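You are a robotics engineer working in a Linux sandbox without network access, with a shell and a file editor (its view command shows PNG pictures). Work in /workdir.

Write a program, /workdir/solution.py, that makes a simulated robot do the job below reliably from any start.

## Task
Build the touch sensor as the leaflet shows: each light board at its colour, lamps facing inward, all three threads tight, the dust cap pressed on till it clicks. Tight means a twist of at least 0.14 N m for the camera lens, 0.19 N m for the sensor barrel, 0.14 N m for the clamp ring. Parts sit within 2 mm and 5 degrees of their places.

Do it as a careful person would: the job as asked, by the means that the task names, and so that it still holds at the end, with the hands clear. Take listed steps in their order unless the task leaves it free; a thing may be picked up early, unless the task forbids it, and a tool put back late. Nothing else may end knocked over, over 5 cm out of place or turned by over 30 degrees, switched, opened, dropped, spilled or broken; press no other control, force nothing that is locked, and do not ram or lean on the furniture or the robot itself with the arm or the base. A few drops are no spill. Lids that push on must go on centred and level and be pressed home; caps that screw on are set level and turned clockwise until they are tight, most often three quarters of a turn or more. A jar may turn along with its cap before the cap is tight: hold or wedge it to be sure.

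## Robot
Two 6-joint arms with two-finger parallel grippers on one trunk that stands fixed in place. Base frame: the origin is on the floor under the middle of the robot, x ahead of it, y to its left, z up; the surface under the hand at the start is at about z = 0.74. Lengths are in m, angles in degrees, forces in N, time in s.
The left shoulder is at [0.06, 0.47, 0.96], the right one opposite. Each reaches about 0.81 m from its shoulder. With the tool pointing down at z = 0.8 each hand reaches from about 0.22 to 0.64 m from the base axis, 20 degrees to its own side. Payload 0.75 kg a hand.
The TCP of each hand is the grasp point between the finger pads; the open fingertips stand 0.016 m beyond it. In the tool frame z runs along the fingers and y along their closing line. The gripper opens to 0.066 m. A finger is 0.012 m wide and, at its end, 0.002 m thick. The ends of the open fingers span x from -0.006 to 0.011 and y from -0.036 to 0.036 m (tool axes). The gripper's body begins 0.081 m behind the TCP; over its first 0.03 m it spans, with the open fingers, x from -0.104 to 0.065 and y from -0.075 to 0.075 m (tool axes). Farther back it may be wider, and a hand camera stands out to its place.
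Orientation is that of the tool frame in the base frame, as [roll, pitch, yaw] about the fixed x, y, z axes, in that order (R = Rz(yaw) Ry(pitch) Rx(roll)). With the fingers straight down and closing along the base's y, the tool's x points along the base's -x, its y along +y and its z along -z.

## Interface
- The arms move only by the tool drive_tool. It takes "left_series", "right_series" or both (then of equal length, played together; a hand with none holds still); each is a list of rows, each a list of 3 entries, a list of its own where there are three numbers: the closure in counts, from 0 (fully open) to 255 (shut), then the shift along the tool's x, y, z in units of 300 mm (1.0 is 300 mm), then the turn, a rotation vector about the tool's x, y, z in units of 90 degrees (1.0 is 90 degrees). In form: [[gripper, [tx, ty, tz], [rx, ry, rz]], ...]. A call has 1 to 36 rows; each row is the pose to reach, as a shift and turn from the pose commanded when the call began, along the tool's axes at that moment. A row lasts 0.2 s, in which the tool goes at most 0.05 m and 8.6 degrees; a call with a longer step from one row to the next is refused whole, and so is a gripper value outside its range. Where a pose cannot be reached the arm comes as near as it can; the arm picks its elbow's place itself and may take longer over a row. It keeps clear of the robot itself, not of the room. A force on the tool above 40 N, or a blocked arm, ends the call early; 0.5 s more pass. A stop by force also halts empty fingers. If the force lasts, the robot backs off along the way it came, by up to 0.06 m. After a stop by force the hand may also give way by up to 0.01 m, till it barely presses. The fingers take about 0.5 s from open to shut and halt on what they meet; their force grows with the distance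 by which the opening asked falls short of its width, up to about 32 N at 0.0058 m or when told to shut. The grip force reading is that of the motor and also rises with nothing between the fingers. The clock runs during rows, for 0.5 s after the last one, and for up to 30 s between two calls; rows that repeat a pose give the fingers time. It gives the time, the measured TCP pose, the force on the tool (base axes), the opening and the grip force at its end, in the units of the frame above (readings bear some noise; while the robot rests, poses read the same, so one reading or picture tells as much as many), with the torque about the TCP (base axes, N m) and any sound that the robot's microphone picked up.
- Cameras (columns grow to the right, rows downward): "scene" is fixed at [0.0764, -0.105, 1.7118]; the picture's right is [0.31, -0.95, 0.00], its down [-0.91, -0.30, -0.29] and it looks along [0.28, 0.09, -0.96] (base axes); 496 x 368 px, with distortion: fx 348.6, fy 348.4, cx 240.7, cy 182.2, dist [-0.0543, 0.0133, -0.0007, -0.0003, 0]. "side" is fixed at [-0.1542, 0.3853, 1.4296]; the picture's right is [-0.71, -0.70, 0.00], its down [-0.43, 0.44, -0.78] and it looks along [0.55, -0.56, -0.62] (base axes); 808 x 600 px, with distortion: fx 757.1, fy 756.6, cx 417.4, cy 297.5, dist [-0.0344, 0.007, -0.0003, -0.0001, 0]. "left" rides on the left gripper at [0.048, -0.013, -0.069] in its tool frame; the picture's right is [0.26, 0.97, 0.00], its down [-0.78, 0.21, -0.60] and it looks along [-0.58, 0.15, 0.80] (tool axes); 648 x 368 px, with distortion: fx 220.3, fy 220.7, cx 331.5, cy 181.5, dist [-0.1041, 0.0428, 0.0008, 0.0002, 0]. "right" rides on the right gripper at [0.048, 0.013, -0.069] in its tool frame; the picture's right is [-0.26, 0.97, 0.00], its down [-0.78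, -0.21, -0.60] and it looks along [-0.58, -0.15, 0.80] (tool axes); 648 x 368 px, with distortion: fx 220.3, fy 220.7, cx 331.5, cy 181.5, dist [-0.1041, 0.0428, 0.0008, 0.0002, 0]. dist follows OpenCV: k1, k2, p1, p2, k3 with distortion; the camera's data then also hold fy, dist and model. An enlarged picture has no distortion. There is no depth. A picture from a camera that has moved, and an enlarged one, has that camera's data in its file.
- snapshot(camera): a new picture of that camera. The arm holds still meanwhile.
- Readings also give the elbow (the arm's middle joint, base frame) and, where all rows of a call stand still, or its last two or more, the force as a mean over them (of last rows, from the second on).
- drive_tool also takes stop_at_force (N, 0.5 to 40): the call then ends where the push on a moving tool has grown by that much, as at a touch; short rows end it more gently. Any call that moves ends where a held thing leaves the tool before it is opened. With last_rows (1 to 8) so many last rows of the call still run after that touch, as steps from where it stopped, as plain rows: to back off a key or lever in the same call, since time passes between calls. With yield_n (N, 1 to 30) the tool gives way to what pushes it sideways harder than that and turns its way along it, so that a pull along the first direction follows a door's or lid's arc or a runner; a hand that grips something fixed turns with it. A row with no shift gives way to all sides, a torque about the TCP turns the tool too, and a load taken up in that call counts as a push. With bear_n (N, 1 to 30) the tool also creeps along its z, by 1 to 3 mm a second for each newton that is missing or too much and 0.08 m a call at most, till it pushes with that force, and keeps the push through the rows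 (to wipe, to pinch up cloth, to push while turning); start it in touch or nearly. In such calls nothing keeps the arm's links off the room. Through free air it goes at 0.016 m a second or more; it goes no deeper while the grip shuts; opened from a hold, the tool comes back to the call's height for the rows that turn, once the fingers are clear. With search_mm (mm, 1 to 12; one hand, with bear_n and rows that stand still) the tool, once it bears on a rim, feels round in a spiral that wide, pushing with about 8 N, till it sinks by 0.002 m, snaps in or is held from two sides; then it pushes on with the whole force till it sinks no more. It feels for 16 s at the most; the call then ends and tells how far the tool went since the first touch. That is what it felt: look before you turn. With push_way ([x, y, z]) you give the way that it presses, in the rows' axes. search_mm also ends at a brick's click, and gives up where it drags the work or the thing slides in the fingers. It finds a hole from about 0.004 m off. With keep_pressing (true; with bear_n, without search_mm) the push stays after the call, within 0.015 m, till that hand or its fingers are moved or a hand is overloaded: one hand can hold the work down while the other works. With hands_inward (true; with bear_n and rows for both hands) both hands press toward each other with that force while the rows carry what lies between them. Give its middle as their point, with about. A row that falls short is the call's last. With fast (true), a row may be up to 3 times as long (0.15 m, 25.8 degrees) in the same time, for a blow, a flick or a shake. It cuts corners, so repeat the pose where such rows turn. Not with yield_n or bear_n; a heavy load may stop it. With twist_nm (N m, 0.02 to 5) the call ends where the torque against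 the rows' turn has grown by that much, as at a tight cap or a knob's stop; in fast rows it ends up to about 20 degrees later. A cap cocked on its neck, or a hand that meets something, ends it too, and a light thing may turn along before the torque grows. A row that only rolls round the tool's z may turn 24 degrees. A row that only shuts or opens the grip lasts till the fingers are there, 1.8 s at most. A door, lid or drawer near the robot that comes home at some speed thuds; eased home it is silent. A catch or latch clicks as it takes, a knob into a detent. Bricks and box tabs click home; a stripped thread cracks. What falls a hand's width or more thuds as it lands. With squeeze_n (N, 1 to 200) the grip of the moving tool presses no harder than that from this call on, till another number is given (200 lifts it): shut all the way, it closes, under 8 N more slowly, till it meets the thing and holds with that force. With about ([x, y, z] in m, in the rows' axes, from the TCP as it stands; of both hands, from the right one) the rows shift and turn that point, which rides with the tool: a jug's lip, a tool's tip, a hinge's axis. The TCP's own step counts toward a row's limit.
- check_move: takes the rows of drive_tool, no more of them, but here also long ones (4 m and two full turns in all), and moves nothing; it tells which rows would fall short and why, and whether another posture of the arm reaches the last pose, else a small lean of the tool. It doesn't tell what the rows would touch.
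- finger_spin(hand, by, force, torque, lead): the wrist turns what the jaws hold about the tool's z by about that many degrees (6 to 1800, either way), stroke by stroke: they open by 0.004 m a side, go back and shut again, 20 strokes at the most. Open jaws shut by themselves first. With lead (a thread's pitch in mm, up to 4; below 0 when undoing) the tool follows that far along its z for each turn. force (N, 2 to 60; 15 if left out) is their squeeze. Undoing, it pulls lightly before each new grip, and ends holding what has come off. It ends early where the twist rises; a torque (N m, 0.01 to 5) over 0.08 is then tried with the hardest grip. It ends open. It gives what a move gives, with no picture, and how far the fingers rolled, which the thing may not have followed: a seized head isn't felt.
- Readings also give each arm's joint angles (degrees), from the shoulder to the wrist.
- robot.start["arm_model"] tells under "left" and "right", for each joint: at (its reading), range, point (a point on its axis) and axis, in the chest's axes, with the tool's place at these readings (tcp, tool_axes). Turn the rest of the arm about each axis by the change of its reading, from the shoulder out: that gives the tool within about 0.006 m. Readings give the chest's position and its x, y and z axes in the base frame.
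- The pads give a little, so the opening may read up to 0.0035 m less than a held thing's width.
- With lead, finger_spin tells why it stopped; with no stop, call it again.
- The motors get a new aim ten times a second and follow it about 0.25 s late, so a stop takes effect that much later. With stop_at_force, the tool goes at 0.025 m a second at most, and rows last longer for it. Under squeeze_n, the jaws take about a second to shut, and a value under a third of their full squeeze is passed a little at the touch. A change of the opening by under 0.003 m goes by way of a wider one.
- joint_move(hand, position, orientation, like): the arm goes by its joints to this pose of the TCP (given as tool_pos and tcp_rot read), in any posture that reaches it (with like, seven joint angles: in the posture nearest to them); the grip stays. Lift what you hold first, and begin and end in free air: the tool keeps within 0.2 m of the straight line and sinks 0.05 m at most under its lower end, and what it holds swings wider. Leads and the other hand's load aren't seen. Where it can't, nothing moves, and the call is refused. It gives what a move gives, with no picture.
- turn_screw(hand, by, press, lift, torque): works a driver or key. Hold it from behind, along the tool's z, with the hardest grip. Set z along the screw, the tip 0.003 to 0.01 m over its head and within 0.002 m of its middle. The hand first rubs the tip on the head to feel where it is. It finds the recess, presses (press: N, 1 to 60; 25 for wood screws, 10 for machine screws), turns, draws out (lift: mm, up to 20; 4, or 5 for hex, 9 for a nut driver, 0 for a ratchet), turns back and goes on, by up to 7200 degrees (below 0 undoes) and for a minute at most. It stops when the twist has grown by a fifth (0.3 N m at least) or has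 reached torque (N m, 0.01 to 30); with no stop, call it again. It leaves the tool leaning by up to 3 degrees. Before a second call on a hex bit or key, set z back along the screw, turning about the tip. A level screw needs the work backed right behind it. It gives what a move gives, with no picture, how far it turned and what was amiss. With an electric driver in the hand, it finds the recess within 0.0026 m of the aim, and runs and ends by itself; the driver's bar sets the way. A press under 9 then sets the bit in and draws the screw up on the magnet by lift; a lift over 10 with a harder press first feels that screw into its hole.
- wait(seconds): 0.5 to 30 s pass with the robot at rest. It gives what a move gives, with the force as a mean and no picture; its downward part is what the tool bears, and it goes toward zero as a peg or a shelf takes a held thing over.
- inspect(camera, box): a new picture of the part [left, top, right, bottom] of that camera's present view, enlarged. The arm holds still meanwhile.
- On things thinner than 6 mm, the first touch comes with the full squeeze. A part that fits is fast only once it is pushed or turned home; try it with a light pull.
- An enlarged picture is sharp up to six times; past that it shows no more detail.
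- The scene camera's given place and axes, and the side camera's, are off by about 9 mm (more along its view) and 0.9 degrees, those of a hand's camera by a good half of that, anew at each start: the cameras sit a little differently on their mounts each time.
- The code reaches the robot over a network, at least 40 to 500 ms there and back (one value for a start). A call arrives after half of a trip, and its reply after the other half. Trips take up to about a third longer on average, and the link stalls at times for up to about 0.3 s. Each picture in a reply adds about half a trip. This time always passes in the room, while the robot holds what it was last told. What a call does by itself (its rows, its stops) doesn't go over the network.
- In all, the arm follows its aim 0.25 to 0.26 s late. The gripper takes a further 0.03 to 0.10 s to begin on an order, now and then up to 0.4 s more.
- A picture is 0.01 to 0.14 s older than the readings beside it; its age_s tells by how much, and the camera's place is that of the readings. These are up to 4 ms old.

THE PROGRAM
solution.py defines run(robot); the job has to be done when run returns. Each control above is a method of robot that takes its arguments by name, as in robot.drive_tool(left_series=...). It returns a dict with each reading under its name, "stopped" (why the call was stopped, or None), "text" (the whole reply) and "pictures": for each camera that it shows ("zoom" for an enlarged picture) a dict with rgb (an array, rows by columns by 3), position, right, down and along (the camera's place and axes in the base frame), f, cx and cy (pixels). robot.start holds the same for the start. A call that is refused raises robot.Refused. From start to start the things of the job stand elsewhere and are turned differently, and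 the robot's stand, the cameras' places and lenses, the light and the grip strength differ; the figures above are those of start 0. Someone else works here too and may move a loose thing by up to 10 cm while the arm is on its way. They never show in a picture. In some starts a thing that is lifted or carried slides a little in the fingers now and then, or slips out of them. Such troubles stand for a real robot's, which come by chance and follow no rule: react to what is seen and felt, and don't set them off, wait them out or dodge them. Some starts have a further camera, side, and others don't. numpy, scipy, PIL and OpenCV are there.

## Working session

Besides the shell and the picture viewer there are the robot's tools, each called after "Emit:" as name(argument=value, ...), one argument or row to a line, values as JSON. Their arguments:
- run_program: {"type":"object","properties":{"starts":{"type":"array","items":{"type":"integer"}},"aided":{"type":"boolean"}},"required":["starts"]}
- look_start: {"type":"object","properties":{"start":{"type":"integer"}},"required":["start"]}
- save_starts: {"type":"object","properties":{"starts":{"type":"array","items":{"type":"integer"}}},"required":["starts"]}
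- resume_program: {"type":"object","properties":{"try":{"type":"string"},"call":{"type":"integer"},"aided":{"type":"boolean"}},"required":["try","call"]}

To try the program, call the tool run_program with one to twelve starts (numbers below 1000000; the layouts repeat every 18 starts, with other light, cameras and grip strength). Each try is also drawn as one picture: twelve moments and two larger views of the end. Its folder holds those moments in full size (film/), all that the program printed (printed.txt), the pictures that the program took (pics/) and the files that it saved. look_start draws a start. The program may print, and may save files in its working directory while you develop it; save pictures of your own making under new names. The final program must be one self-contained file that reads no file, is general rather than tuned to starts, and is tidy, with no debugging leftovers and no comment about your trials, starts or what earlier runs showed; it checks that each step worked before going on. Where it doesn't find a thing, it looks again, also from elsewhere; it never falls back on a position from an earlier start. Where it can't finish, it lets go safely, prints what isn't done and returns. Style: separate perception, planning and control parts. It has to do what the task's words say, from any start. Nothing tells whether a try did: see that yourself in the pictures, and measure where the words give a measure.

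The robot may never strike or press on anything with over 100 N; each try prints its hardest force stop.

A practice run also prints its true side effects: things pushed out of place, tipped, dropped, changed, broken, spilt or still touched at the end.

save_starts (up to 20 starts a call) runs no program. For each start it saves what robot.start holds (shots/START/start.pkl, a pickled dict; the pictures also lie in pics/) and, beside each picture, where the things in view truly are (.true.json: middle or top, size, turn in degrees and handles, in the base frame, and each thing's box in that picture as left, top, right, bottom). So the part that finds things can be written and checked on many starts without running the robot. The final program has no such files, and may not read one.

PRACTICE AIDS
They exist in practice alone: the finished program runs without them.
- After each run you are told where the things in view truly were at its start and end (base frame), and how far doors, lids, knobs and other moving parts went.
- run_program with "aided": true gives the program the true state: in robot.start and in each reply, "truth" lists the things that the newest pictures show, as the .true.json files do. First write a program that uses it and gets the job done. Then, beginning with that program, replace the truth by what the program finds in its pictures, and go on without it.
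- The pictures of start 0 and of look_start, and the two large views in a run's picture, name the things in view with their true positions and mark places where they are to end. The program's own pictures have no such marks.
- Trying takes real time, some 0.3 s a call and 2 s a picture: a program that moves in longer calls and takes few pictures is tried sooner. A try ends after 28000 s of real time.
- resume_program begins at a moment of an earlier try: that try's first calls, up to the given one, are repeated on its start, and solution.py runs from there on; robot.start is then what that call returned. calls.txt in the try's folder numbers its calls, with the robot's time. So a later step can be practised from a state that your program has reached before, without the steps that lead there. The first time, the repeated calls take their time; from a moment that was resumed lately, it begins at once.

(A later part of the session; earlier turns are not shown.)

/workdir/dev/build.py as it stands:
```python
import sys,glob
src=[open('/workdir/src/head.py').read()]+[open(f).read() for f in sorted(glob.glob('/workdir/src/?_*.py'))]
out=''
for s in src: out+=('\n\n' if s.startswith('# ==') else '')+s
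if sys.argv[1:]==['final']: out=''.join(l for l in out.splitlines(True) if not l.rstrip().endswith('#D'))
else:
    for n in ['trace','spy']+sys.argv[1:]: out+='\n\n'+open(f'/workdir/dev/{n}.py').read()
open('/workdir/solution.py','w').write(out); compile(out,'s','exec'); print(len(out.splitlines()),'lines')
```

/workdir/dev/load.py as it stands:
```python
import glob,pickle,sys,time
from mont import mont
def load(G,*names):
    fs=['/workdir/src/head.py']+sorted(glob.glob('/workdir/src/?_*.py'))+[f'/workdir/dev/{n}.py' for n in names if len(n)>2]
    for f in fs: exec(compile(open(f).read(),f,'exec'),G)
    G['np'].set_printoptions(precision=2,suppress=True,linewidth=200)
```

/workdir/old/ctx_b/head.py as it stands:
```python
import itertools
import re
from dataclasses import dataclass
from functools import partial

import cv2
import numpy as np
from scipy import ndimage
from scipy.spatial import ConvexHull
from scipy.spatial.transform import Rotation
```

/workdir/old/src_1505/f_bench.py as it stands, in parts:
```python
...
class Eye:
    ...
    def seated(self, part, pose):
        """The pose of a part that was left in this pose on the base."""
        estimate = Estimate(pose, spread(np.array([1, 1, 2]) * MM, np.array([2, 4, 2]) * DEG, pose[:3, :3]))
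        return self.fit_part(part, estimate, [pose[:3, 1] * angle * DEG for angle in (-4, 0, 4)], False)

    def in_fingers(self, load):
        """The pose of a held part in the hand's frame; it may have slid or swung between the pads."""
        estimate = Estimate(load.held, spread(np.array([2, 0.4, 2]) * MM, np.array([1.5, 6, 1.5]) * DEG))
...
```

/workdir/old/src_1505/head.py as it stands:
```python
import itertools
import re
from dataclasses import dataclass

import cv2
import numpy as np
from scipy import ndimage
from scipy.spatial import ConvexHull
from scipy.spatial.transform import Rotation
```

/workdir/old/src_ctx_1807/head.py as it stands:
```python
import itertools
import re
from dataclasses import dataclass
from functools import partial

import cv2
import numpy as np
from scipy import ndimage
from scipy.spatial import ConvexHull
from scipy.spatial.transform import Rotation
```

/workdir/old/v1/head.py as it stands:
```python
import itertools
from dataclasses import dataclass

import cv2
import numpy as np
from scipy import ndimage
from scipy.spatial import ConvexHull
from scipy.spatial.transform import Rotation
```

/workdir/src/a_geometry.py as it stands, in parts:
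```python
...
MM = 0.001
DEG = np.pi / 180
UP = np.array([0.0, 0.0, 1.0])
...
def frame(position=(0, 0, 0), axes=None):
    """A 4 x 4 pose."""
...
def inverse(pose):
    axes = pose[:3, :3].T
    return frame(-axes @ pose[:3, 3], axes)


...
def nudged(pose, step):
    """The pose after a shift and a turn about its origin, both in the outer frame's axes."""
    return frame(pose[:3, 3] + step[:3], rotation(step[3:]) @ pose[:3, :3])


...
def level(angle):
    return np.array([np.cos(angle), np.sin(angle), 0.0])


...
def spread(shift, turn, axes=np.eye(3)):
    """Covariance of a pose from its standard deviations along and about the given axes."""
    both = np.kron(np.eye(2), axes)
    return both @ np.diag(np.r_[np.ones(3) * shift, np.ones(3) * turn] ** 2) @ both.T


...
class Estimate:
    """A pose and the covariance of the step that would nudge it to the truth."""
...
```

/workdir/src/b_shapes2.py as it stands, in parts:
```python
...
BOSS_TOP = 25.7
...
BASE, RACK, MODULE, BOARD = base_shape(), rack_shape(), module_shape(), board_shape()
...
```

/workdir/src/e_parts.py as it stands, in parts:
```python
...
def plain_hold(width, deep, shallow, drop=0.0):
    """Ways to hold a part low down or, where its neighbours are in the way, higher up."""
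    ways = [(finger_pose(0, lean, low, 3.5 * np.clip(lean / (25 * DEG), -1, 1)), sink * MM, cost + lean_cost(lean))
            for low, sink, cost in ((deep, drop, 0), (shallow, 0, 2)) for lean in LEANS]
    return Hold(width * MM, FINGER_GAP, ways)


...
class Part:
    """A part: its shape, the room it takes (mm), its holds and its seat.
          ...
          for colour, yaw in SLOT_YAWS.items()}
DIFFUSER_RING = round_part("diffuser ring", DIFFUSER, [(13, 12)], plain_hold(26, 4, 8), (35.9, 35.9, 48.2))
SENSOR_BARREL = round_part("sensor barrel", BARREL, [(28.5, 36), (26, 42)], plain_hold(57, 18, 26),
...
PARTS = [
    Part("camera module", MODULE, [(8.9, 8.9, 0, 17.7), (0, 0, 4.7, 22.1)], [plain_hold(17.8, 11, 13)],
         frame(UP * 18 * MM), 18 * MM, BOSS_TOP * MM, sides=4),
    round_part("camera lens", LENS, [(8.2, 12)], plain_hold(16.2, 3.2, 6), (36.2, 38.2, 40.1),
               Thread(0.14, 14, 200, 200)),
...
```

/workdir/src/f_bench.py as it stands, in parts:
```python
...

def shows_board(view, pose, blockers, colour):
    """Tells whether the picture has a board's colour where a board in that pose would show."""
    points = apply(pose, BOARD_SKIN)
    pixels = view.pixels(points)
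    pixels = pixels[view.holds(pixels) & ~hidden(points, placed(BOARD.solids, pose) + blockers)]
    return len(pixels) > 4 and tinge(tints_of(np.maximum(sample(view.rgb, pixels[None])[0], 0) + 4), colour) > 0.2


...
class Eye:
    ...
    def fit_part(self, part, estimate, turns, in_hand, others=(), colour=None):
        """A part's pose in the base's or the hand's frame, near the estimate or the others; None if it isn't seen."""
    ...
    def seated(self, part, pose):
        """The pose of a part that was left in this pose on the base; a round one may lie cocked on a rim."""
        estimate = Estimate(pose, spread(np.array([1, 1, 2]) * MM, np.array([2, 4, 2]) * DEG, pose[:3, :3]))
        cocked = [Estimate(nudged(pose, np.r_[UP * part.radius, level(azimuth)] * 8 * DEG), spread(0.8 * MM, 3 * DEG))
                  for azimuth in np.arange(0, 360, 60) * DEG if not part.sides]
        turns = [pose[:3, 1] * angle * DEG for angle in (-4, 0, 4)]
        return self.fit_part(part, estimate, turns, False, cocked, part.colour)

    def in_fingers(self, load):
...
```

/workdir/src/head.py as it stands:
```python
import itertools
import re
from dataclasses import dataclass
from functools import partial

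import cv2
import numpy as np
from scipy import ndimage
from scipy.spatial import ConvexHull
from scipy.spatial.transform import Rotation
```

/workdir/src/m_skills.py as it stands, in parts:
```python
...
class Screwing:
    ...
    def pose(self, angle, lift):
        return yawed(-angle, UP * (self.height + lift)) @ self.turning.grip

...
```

```bash
cd /workdir && head -60 runs/048_start30/out.txt | cut -c1-200; cat dev/fits.py
```

```text
   see#327 base 0.72 362 [ 0.1  0.  -0.7][-0.1  0.1 -0. ]
   see#328 diffuser ring 0.26 99 [ 2.6  1.7 -3.6][-0.7  1.6  0. ]
  travel#329 left [ 0.5  0.6 -1. ][0.1 0.  0.1] [ 49.1  50.   54.8   2.1  73.2 -42.9]
   see#330 base 0.79 318 [ 0.1 -0.2  0.2][ 0.1 -0.  -0. ]
   see#331 diffuser ring 0.23 104 [1.9 0.8 0.3][ 5.1  7.4 -0.1]
  travel#332 left [-0.4  0.1  2. ][-0.2 -0.1 -0.2] [50.2 49.4 55.3 -4.6 72.9 39.8]
   see#333 base 0.82 293 [ 0.2 -0.2  0.2][-0.  0.  0.]
   see#334 diffuser ring 0.21 82 [1.7 0.6 2.7][ 4.4  5.9 -0.1]
  travel#335 left [1.2 0.3 0.4][-0.1 -0.3  0.1] [49.4 49.7 54.9 -1.4 71.7 -1.6]
   see#336 base 0.79 308 [0.1 0.1 0.2][0.1 0.  0. ]
   see#337 diffuser ring 0.19 115 [0.9 0.2 1.2][-0.4  1.1  0. ]
Trying again: the diffuser ring is not seen upright.
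   see#340 base 0.79 316 [ 0.3 -0.  -0.1][ 0.1  0.1 -0. ]
   see#341 diffuser ring 0.18 116 [0.5 1.6 0.9][-5.6 -4.2 -0.2]
  travel#342 left [ 0.6  0.1 -0.3][-0.  -0.2 -0.1] [ 49.2  49.8  55.    2.   73.  -43. ]
   see#343 base 0.80 315 [0.2 0.  0. ][ 0.1 -0.1 -0. ]
   see#344 diffuser ring 0.24 115 [1.3 1.7 1.2][ 5.2  8.9 -0. ]
  travel#345 left [-0.7  0.3  0.3][ 0.2 -0.   0. ] [50.3 49.8 54.9 -4.8 73.3 40.2]
   see#346 base 0.81 292 [ 0.2 -0.1  0. ][-0. -0.  0.]
   see#347 diffuser ring 0.23 78 [0.8 0.7 2.6][ 3.3 10.   0.1]
  travel#348 left [ 0.7  0.3 -0.6][-0.1 -0.1 -0. ] [49.4 49.8 55.1 -1.3 71.6 -1.7]
   see#349 base 0.78 308 [ 0.1 -0.1 -0. ][0.1 0.1 0.1]
   see#350 diffuser ring 0.20 116 [1.2 1.8 1.7][ 6.1  6.1 -0.2]
Trying again: the diffuser ring is not seen upright.
   see#353 base 0.79 311 [-0.1 -0.2 -0.2][0.1 0.1 0. ]
   see#354 diffuser ring 0.18 112 [0.6 0.1 0.6][ 0.3  3.  -0. ]
  travel#355 left [-0.2  0.7 -0.6][0.2 0.  0.1] [ 49.3  49.8  54.9   1.9  73.3 -42.6]
   see#356 base 0.80 316 [ 0.2  0.1 -0.2][ 0.1 -0.  -0. ]
   see#357 diffuser ring 0.20 112 [0.3 2.  1.4][ 4.9  8.3 -0. ]
  travel#358 left [-0.1 -0.4  3.2][-0.2 -0.1 -0.1] [50.3 49.4 55.  -4.7 73.1 40. ]
   see#359 base 0.81 295 [-0.   0.2  0.3][0.1 0.1 0. ]
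   see#360 diffuser ring 0.23 83 [1.4 0.5 1.8][ 2.   6.5 -0.2]
  travel#361 left [ 0.7 -0.3  0.1][-0.   0.   0.1] [49.5 50.  54.4 -1.2 72.2 -1.6]
   see#362 base 0.79 308 [0.2 0.1 0.1][0.1 0.  0. ]
   see#363 diffuser ring 0.16 113 [0.7 0.5 0.8][-0.7  1.   0. ]
Trying again: the diffuser ring is not seen upright.
   see#366 base 0.79 321 [-0.4  0.1 -0.1][ 0.1  0.1 -0. ]
   see#367 diffuser ring 0.22 100 [ 0.9  1.6 -0.9][-1.3  0.5  0. ]
  travel#368 left [-0.9 -0.2 -0.5][ 0.   0.  -0.1] [ 49.3  49.8  55.1   2.1  73.1 -42.8]
   see#369 base 0.80 316 [-0.1  0.1 -0. ][ 0.1 -0.1 -0. ]
   see#370 diffuser ring 0.18 110 [0.2 1.3 0.7][4.3 8.4 0. ]
  travel#371 left [ 0.5 -0.7  0.8][-0.2 -0.3 -0.2] [50.3 49.7 55.  -4.8 72.8 40. ]
   see#372 base 0.82 293 [-0.2  0.   0.1][-0.  0.  0.]
   see#373 diffuser ring 0.21 82 [0.6 0.9 2.5][4.1 8.6 0.1]
  travel#374 left [ 0.2 -0.3 -0.1][-0.  -0.2 -0.1] [49.6 49.8 54.9 -1.4 71.8 -1.6]
   see#375 base 0.79 307 [-0.3 -0.1  0.2][0.1 0.1 0. ]
   see#376 diffuser ring 0.17 114 [ 0.8 -0.   0.5][ 0.4  2.1 -0. ]
Trying again: the diffuser ring is not seen upright.
   see#379 base 0.79 310 [ 0.1 -0.2 -0.2][0.1 0.1 0. ]
   see#380 diffuser ring 0.18 116 [1.4 0.7 1.5][-3.1 -8.4  0.1]
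  travel#381 left [-0.4  1.  -0.7][0.2 0.1 0.2] [ 49.2  49.8  55.    2.   73.3 -42.6]
   see#382 base 0.80 316 [-0.1  0.1  0.2][ 0.1 -0.1  0. ]
   see#383 diffuser ring 0.23 116 [1.  2.  1.7][ 5.3  9.  -0. ]
  travel#384 left [-0.3 -0.8  2.5][-0.  -0.  -0.1] [50.3 49.7 54.6 -4.7 73.5 40. ]
   see#385 base 0.83 293 [-0.2  0.1  0. ][0.  0.1 0. ]
   see#386 diffuser ring 0.23 82 [ 0.7 -0.2  2.9][2.5 4.8 0.4]
  travel#387 left [-0.2  0.6 -2.5][0.  0.1 0.1] [49.5 49.9 55.1 -1.2 71.7 -1.5]
   see#388 base 0.78 304 [-0.1  0.1  0.3][ 0.1 -0.   0.1]
   see#389 diffuser ring 0.20 121 [2.2 0.9 2.1][ 1.3 -1.7  0. ]
Trying again: the diffuser ring is not seen upright.
# fits.py RUN cols width calls... : draw the fits made on these pictures
import sys; sys.path.insert(0,'/workdir/dev')
from load import *
load(globals(),'over')
def loadlog(r):
    L=pickle.load(open(f'/workdir/runs/{r}/log.pkl','rb')); Z={e['n']:e['zoom'] for e in L if e['tag']=='call' and e.get('zoom')}
    return L,Z
def viewof(z): return View(dict(z,rgb=cv2.imdecode(z['rgb'],1)))
if __name__=='__main__':
    cols,w=int(sys.argv[1]),int(sys.argv[2]); ims=[]
    for a in sys.argv[3:]:
        if '_' in a: L,Z=loadlog(a); continue
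        raw=a.endswith('r'); n=int(a.rstrip('r')); v=viewof(Z[n])
        items=[] if raw else [(globals()[e['shape'][0]] if e['shape'] else finger_shape(e['width']),e['pose'],e['bl'],(0,0,255)) for e in L if e['tag']=='fit' and e['n']==n]
        im=draw(v,items,1); m=(im.shape[1]-int(im.shape[0]*1.2))//2; im=im[:,m:im.shape[1]-m]; im=cv2.resize(im,(w,int(w/1.2)),interpolation=cv2.INTER_AREA); cv2.putText(im,a,(4,14),0,.5,(0,255,255),1); ims.append(im)
    while len(ims)%cols: ims.append(ims[0]*0)
    cv2.imwrite('/workdir/v/a.png',np.vstack([np.hstack(ims[i:i+cols]) for i in range(0,len(ims),cols)]))
```

```bash
cd /workdir && python3 dev/fits.py 3 480 048_start30 328r 331r 334r 328 331 334; cat src/c_vision.py | sed -n 60,167p
```

```text
def sample(image, pixels, how=cv2.INTER_LINEAR):
    """The image's values at a two-dimensional array of pixels."""
    return cv2.remap(image, np.ascontiguousarray(pixels, np.float32), None, how)


@dataclass
class Fit(Estimate):
    """A shape's pose in a camera's frame; support is the share of its edges that were found."""
    support: float
    count: int

    @property
    def merit(self):
        return self.support * min(1.0, self.count / 40)


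def refine(view, shape, guess, covariance, blockers=(), reaches=(6, 3, 2), start=None):
    """Pull the shape's edges onto those of the picture, held back by the guess's covariance."""
    pose = guess if start is None else start
    belief = information = np.linalg.inv(covariance)
    for reach in reaches:
        edges = shape.seen_edges(pose, blockers)
        points = apply(pose, edges[:, :3])
        inside = view.holds(view.pixels(points), reach + 3)
        if inside.sum() < 12:
            return Fit(guess, covariance, 0.0, 0)
        points, edges = points[inside], edges[inside]
        normals = view.normals(points, edges[:, 3:] @ pose[:3, :3].T)
        where, strength = view.edge_candidates(view.pixels(points), normals, reach)
        push = np.c_[normals, -(normals * points[:, :2]).sum(axis=1) / points[:, 2]]
        push *= view.focal / points[:, 2:]
        jacobian = np.c_[push, np.cross(points - pose[:3, 3], push)]
        strayed, step = difference(pose, guess), np.zeros(6)
        for width in np.geomspace(reach * 0.6, max(0.6, reach * 0.25), 6):
            miss = where - (jacobian @ step)[:, None]
            weight = strength * np.exp(-0.5 * (miss / width) ** 2)
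            total = weight.sum(axis=1)
            target = (weight * where).sum(axis=1) / (total + 1e-9)
            trust = total / (total + 0.2) / max(1.0, width) ** 2
            information = belief + jacobian.T @ (jacobian * trust[:, None])
            step = np.linalg.solve(information, jacobian.T @ (trust * target) - belief @ strayed)
        pose = nudged(pose, step)
    found = (np.minimum(2 * strength, 1) * np.exp(-0.5 * (miss / 0.7) ** 2)).max(axis=1)
    return Fit(pose, np.linalg.inv(information), float(found.mean()), len(found))


def best_shifts(view, shape, pose, shifts, field, blockers=()):
    """How well the shape's edges agree with the picture's for each shift of the pose."""
    edges = shape.seen_edges(pose, blockers)
    edges = edges[::max(1, len(edges) // 120)]
    if len(edges) < 8:
        return np.zeros(len(shifts))
    points = apply(pose, edges[:, :3])
    nx, ny = view.normals(points, edges[:, 3:] @ pose[:3, :3].T).T
    doubled = np.c_[nx * nx - ny * ny, 2 * nx * ny]
    scores = [(sample(field, view.pixels(points[None] + some[:, None])) * doubled).sum(axis=2).mean(axis=1)
              for some in np.array_split(shifts, 1 + len(shifts) // 4000)]
    return np.concatenate(scores)


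def search(view, shape, guess, covariance, blockers=(), turns=(np.zeros(3),), tries=4):
    """Fits of the shape, best first, from a search over the shifts that the covariance allows."""
    ray = unit(guess[:3, 3])
    pixel = guess[2, 3] / view.focal
    sideways = unit(np.cross(ray, [0, 1, 0]))
    axes = np.c_[sideways, np.cross(ray, sideways), ray]
    local = axes.T @ covariance[:3, :3] @ axes
    extent = 2.5 * np.sqrt(np.diag(local)[:2])
    stride = max(1.5 * pixel, extent.max() / 30)
    grid = np.stack(np.meshgrid(*(np.arange(-int(e / stride), int(e / stride) + 1) * stride
                                  for e in extent)), axis=-1).reshape(-1, 2)
    flat = np.linalg.inv(local[:2, :2])
    grid = grid[((grid @ flat) * grid).sum(axis=1) < 2.6 ** 2]
    slope = flat @ local[:2, 2]
    depth = np.sqrt(max(local[2, 2] - slope @ local[:2, 2], 0))
    levels = min(3, int(2 * depth / (0.03 * guess[2, 3])))
    shifts = np.vstack([np.c_[grid, grid @ slope + d]
                        for d in np.arange(-levels, levels + 1) * 2 * depth / max(levels, 1)]) @ axes.T
    field = view.edge_field(stride / pixel)
    starts = []
    for turn in turns:
        pose = nudged(guess, np.r_[0, 0, 0, turn])
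        scores = best_shifts(view, shape, pose, shifts, field, blockers)
        for _ in range(tries):
            best = int(scores.argmax())
            starts.append((scores[best], shifted(pose, shifts[best])))
            scores[np.linalg.norm(shifts - shifts[best], axis=1) < 4 * stride] = -2
    starts.sort(key=lambda start: -start[0])
    reach = int(np.clip(2 * stride / pixel, 5, 10))
    fits = [refine(view, shape, guess, covariance, blockers, (reach, reach, 4, 3, 2), pose)
            for _, pose in starts[:tries]]
    return sorted(fits, key=lambda fit: -fit.merit)


def enlarged(robot, camera, centre=None, radius=None):
    """A picture that just holds a ball, given in the camera's frame, or else the whole view."""
    lens = robot.start["pictures"][camera]
    size = np.array(lens["rgb"].shape[1::-1], float)
    middle, half = size / 2, size / 2
    if centre is not None:
        flat = centre[:2] / max(centre[2], 1e-3)
        square = min(flat @ flat, 2.5)
        bend = 1 + lens["dist"][0] * square + lens["dist"][1] * square ** 2 if "dist" in lens else 1
        height = lens["f"] * radius / max(centre[2], radius) * np.sqrt(1 + square)
        half = size * np.clip(height / size[1], 1 / 12, 1 / 2)
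        middle = np.clip(np.array([lens["cx"], lens["cy"]]) + lens["f"] * bend * flat, half, size - half)
    box = np.r_[np.floor(middle - half), np.ceil(middle + half)].clip(0, np.tile(size, 2))
    return View(robot.inspect(camera=camera, box=box.astype(int).tolist())["pictures"]["zoom"])
```

View /workdir/v/a.png

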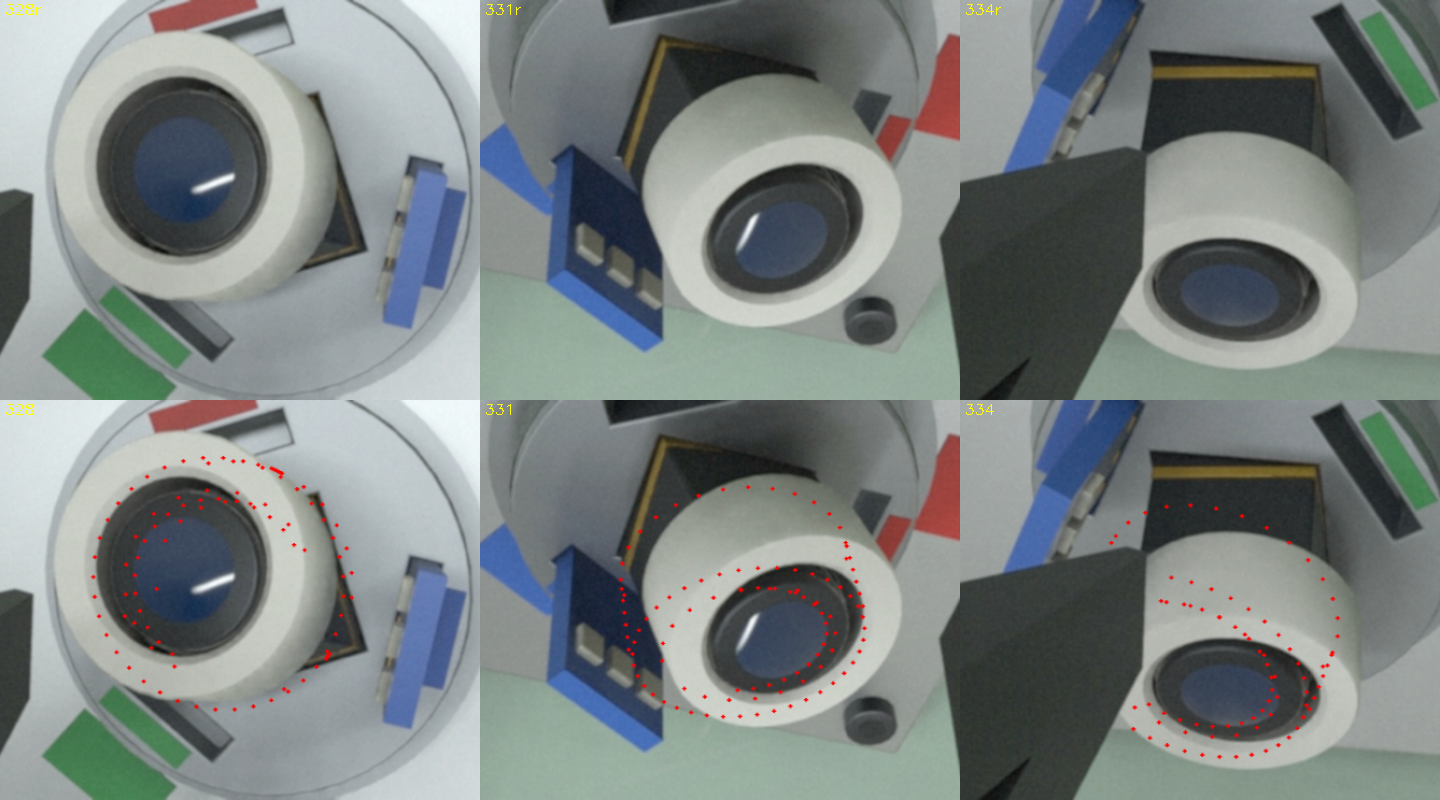

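```bash
cd /workdir && python3 - <<'E'
def sub(f,a,b):
    s=open(f).read(); assert s.count(a)==1,(f,a,s.count(a)); open(f,'w').write(s.replace(a,b))
sub('src/f_bench.py','''        """The pose of a part that was left in this pose on the base; a round one may lie cocked on a rim."""
        estimate = Estimate(pose, spread(np.array([1, 1, 2]) * MM, np.array([2, 4, 2]) * DEG, pose[:3, :3]))
        cocked = [Estimate(nudged(pose, np.r_[UP * part.radius, level(azimuth)] * 8 * DEG), spread(0.8 * MM, 3 * DEG))
                  for azimuth in np.arange(0, 360, 60) * DEG if not part.sides]
        turns = [pose[:3, 1] * angle * DEG for angle in (-4, 0, 4)]
        return self.fit_part(part, estimate, turns, False, cocked, part.colour)
''','''        """The pose of a part that was left in this pose on the base."""
        estimate = Estimate(pose, spread(np.array([1, 1, 2]) * MM, np.array([2, 4, 2]) * DEG, pose[:3, :3]))
        others = [Estimate(other, spread(0.8 * MM, 3 * DEG)) for other in mishaps(part, pose)]
        turns = [pose[:3, 1] * angle * DEG for angle in (-4, 0, 4)]
        return self.fit_part(part, estimate, turns, False, others, part.colour)
''')
sub('src/f_bench.py','''def shows_board(''','''def mishaps(part, pose):
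    """Poses in which a round part may lie instead: cocked on a rim, or tipped with the module that bears it."""
    axes = [level(azimuth) for azimuth in np.arange(0, 360, 30) * DEG]
    poses = [nudged(pose, np.r_[UP * part.radius, axis] * 8 * DEG) for axis in axes[::2] if not part.sides]
    if part is DIFFUSER_RING:
        foot = CAMERA_MODULE.seat
        poses += [nudged(foot, np.r_[UP * 9 * MM, axis] * 12 * DEG) @ inverse(foot) @ pose for axis in axes]
    return poses


def shows_board(''')
sub('src/e_parts.py','''    Part("camera module", MODULE, [(8.9, 8.9, 0, 17.7), (0, 0, 4.7, 22.1)], [plain_hold(17.8, 11, 13)],
         frame(UP * 18 * MM), 18 * MM, BOSS_TOP * MM, sides=4),
''','''    CAMERA_MODULE,
''')
sub('src/e_parts.py','''DIFFUSER_RING = round''','''CAMERA_MODULE = Part("camera module", MODULE, [(8.9, 8.9, 0, 17.7), (0, 0, 4.7, 22.1)], [plain_hold(17.8, 11, 13)],
                     frame(UP * 18 * MM), 18 * MM, BOSS_TOP * MM, sides=4)
DIFFUSER_RING = round''')
E
python3 dev/build.py x_keep x_nudge
```

```text
2313 lines
```

Emit:
resume_program(
  try="041_start30",
  call=326,
  aided=true,
)

```text
start 30: the program ran to its end; ended at 633 s after 20 calls; force stops 0; side effects: none; picture: runs/049_start30/film.png
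truly, at the start (base frame, m): camera module middle [0.34, -0.23, 0.751], turned -179.0 degrees; diffuser ring middle [0.326, 0.006, 0.746], turned 76.0 degrees; red light board middle [0.342, 0.102, 0.76], turned -90.0 degrees; green light board middle [0.342, 0.198, 0.76], turned -90.0 degrees; blue light board middle [0.342, 0.15, 0.76], turned -90.0 degrees; clear window middle [0.397, -0.186, 0.746], turned -31.0 degrees; gel dome middle [0.289, -0.168, 0.749], turned 80.0 degrees; camera lens middle [0.541, -0.126, 0.746], turned -13.0 degrees; sensor barrel middle [0.482, 0.146, 0.761], turned 87.0 degrees; clamp ring middle [0.389, -0.079, 0.749], turned 92.0 degrees; dust cap middle [0.482, -0.226, 0.749], turned 153.0 degrees; tennis ball middle [0.523, 0.255, 0.777], turned -90.0 degrees; sensor leaflet middle [0.684, -0.013, 0.873], turned -87.0 degrees
truly, at the end (base frame, m): camera module middle [0.448, 0.0, 0.769], turned 0.0 degrees; diffuser ring middle [0.449, 0.0, 0.782], turned -158.0 degrees; red light board middle [0.342, 0.102, 0.76], turned -90.0 degrees; green light board middle [0.342, 0.198, 0.76], turned -90.0 degrees; blue light board middle [0.44, -0.015, 0.773], turned 150.0 degrees; clear window middle [0.397, -0.186, 0.746], turned -31.0 degrees; gel dome middle [0.289, -0.168, 0.749], turned 80.0 degrees; camera lens middle [0.448, 0.0, 0.782], turned 48.0 degrees; sensor barrel middle [0.482, 0.146, 0.761], turned 87.0 degrees; clamp ring middle [0.389, -0.079, 0.749], turned 92.0 degrees; dust cap middle [0.482, -0.226, 0.749], turned 153.0 degrees; sensor leaflet middle [0.684, -0.013, 0.873], turned -87.0 degrees; tennis ball middle [0.523, 0.255, 0.777], turned -90.0 degrees; white cloth tray middle [0.508, -0.425,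 0.757], turned -90.0 degrees; orange lead middle [0.346, 0.4, 0.743]
Trying again: the diffuser ring is not seen upright.
real 47 s, cpu 7 s, sim 630 s, 346 calls
```

```bash
cd /workdir && head -60 runs/049_start30/out.txt | cut -c1-200
```

```text
   see#327 base 0.72 361 [-0.   0.1 -0.5][-0.1  0.1 -0. ]
   see#328 diffuser ring 0.79 126 [3.4 2.5 2.3][-8.5 12.2 -0.7]
  INSPECT diffuser ring [-1.7 -3.9  2.3][13.4 -6.4 -0.7] TRUTH [453.   3.] z [34. 53.] yaw -153.0 tilt 15
  travel#329 left [-0.1  0.5 -1. ][-0.  0. -0.] [ 49.2  49.8  55.1   2.1  73.  -42.9]
   see#330 base 0.83 299 [ 0.1 -0.3  0.3][ 0.1 -0.  -0. ]
   see#331 diffuser ring 0.76 116 [3.6 2.7 2.7][-8.2 12.3  0.1]
  INSPECT diffuser ring [-1.8 -4.1  2.7][13.2 -6.6  0.1] TRUTH [453.   3.] z [34. 53.] yaw -153.0 tilt 15
NUDGE left [-6.1 -4.3 43.6][ 74.3 143.6 -13.1]
  travel#332 left [ 0.8 -0.1  0.3][-0.1 -0.3 -0.2] [50.6 47.7 63.2  0.6 50.6 -6.4]
   see#333 base 0.81 269 [ 0.2 -0.2  0.1][ 0.1  0.1 -0. ]
   nudged [-0.1  0.3 -1.2][0.1 0.2 0.3]
Trying again: the diffuser ring is not seen upright.
   see#343 base 0.79 270 [-0.1 -0.3 -0.1][ 0.1  0.1 -0. ]
   see#344 diffuser ring 0.84 118 [ 0.5 -0.   0.4][ 0.2 -0.1  0. ]
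  INSPECT diffuser ring [-0.4 -0.2  0.4][-0.2 -0.   0. ] TRUTH [449.   0.] z [36. 48.] yaw -158.0 tilt 0
TRUTH [448.   0.] z [18. 40.] yaw 0.0 tilt 0
TRUTH [449.   0.] z [36. 48.] yaw -158.0 tilt 0
   see#345 base 0.80 288 [-0.1 -0.1  0. ][ 0.   0.1 -0. ]
   see#346 blue light board 0.92 75 [-0.   0.   0.1][-0.1 -0.2 -0.2]
  INSPECT blue light board [ 0.  -0.   0.1][ 0.3  0.  -0.2] TRUTH [440. -15.] z [18. 47.] yaw 150.0 tilt 0
True
```

```bash
cd /workdir && python3 dev/build.py x_all
```

```text
2314 lines
```

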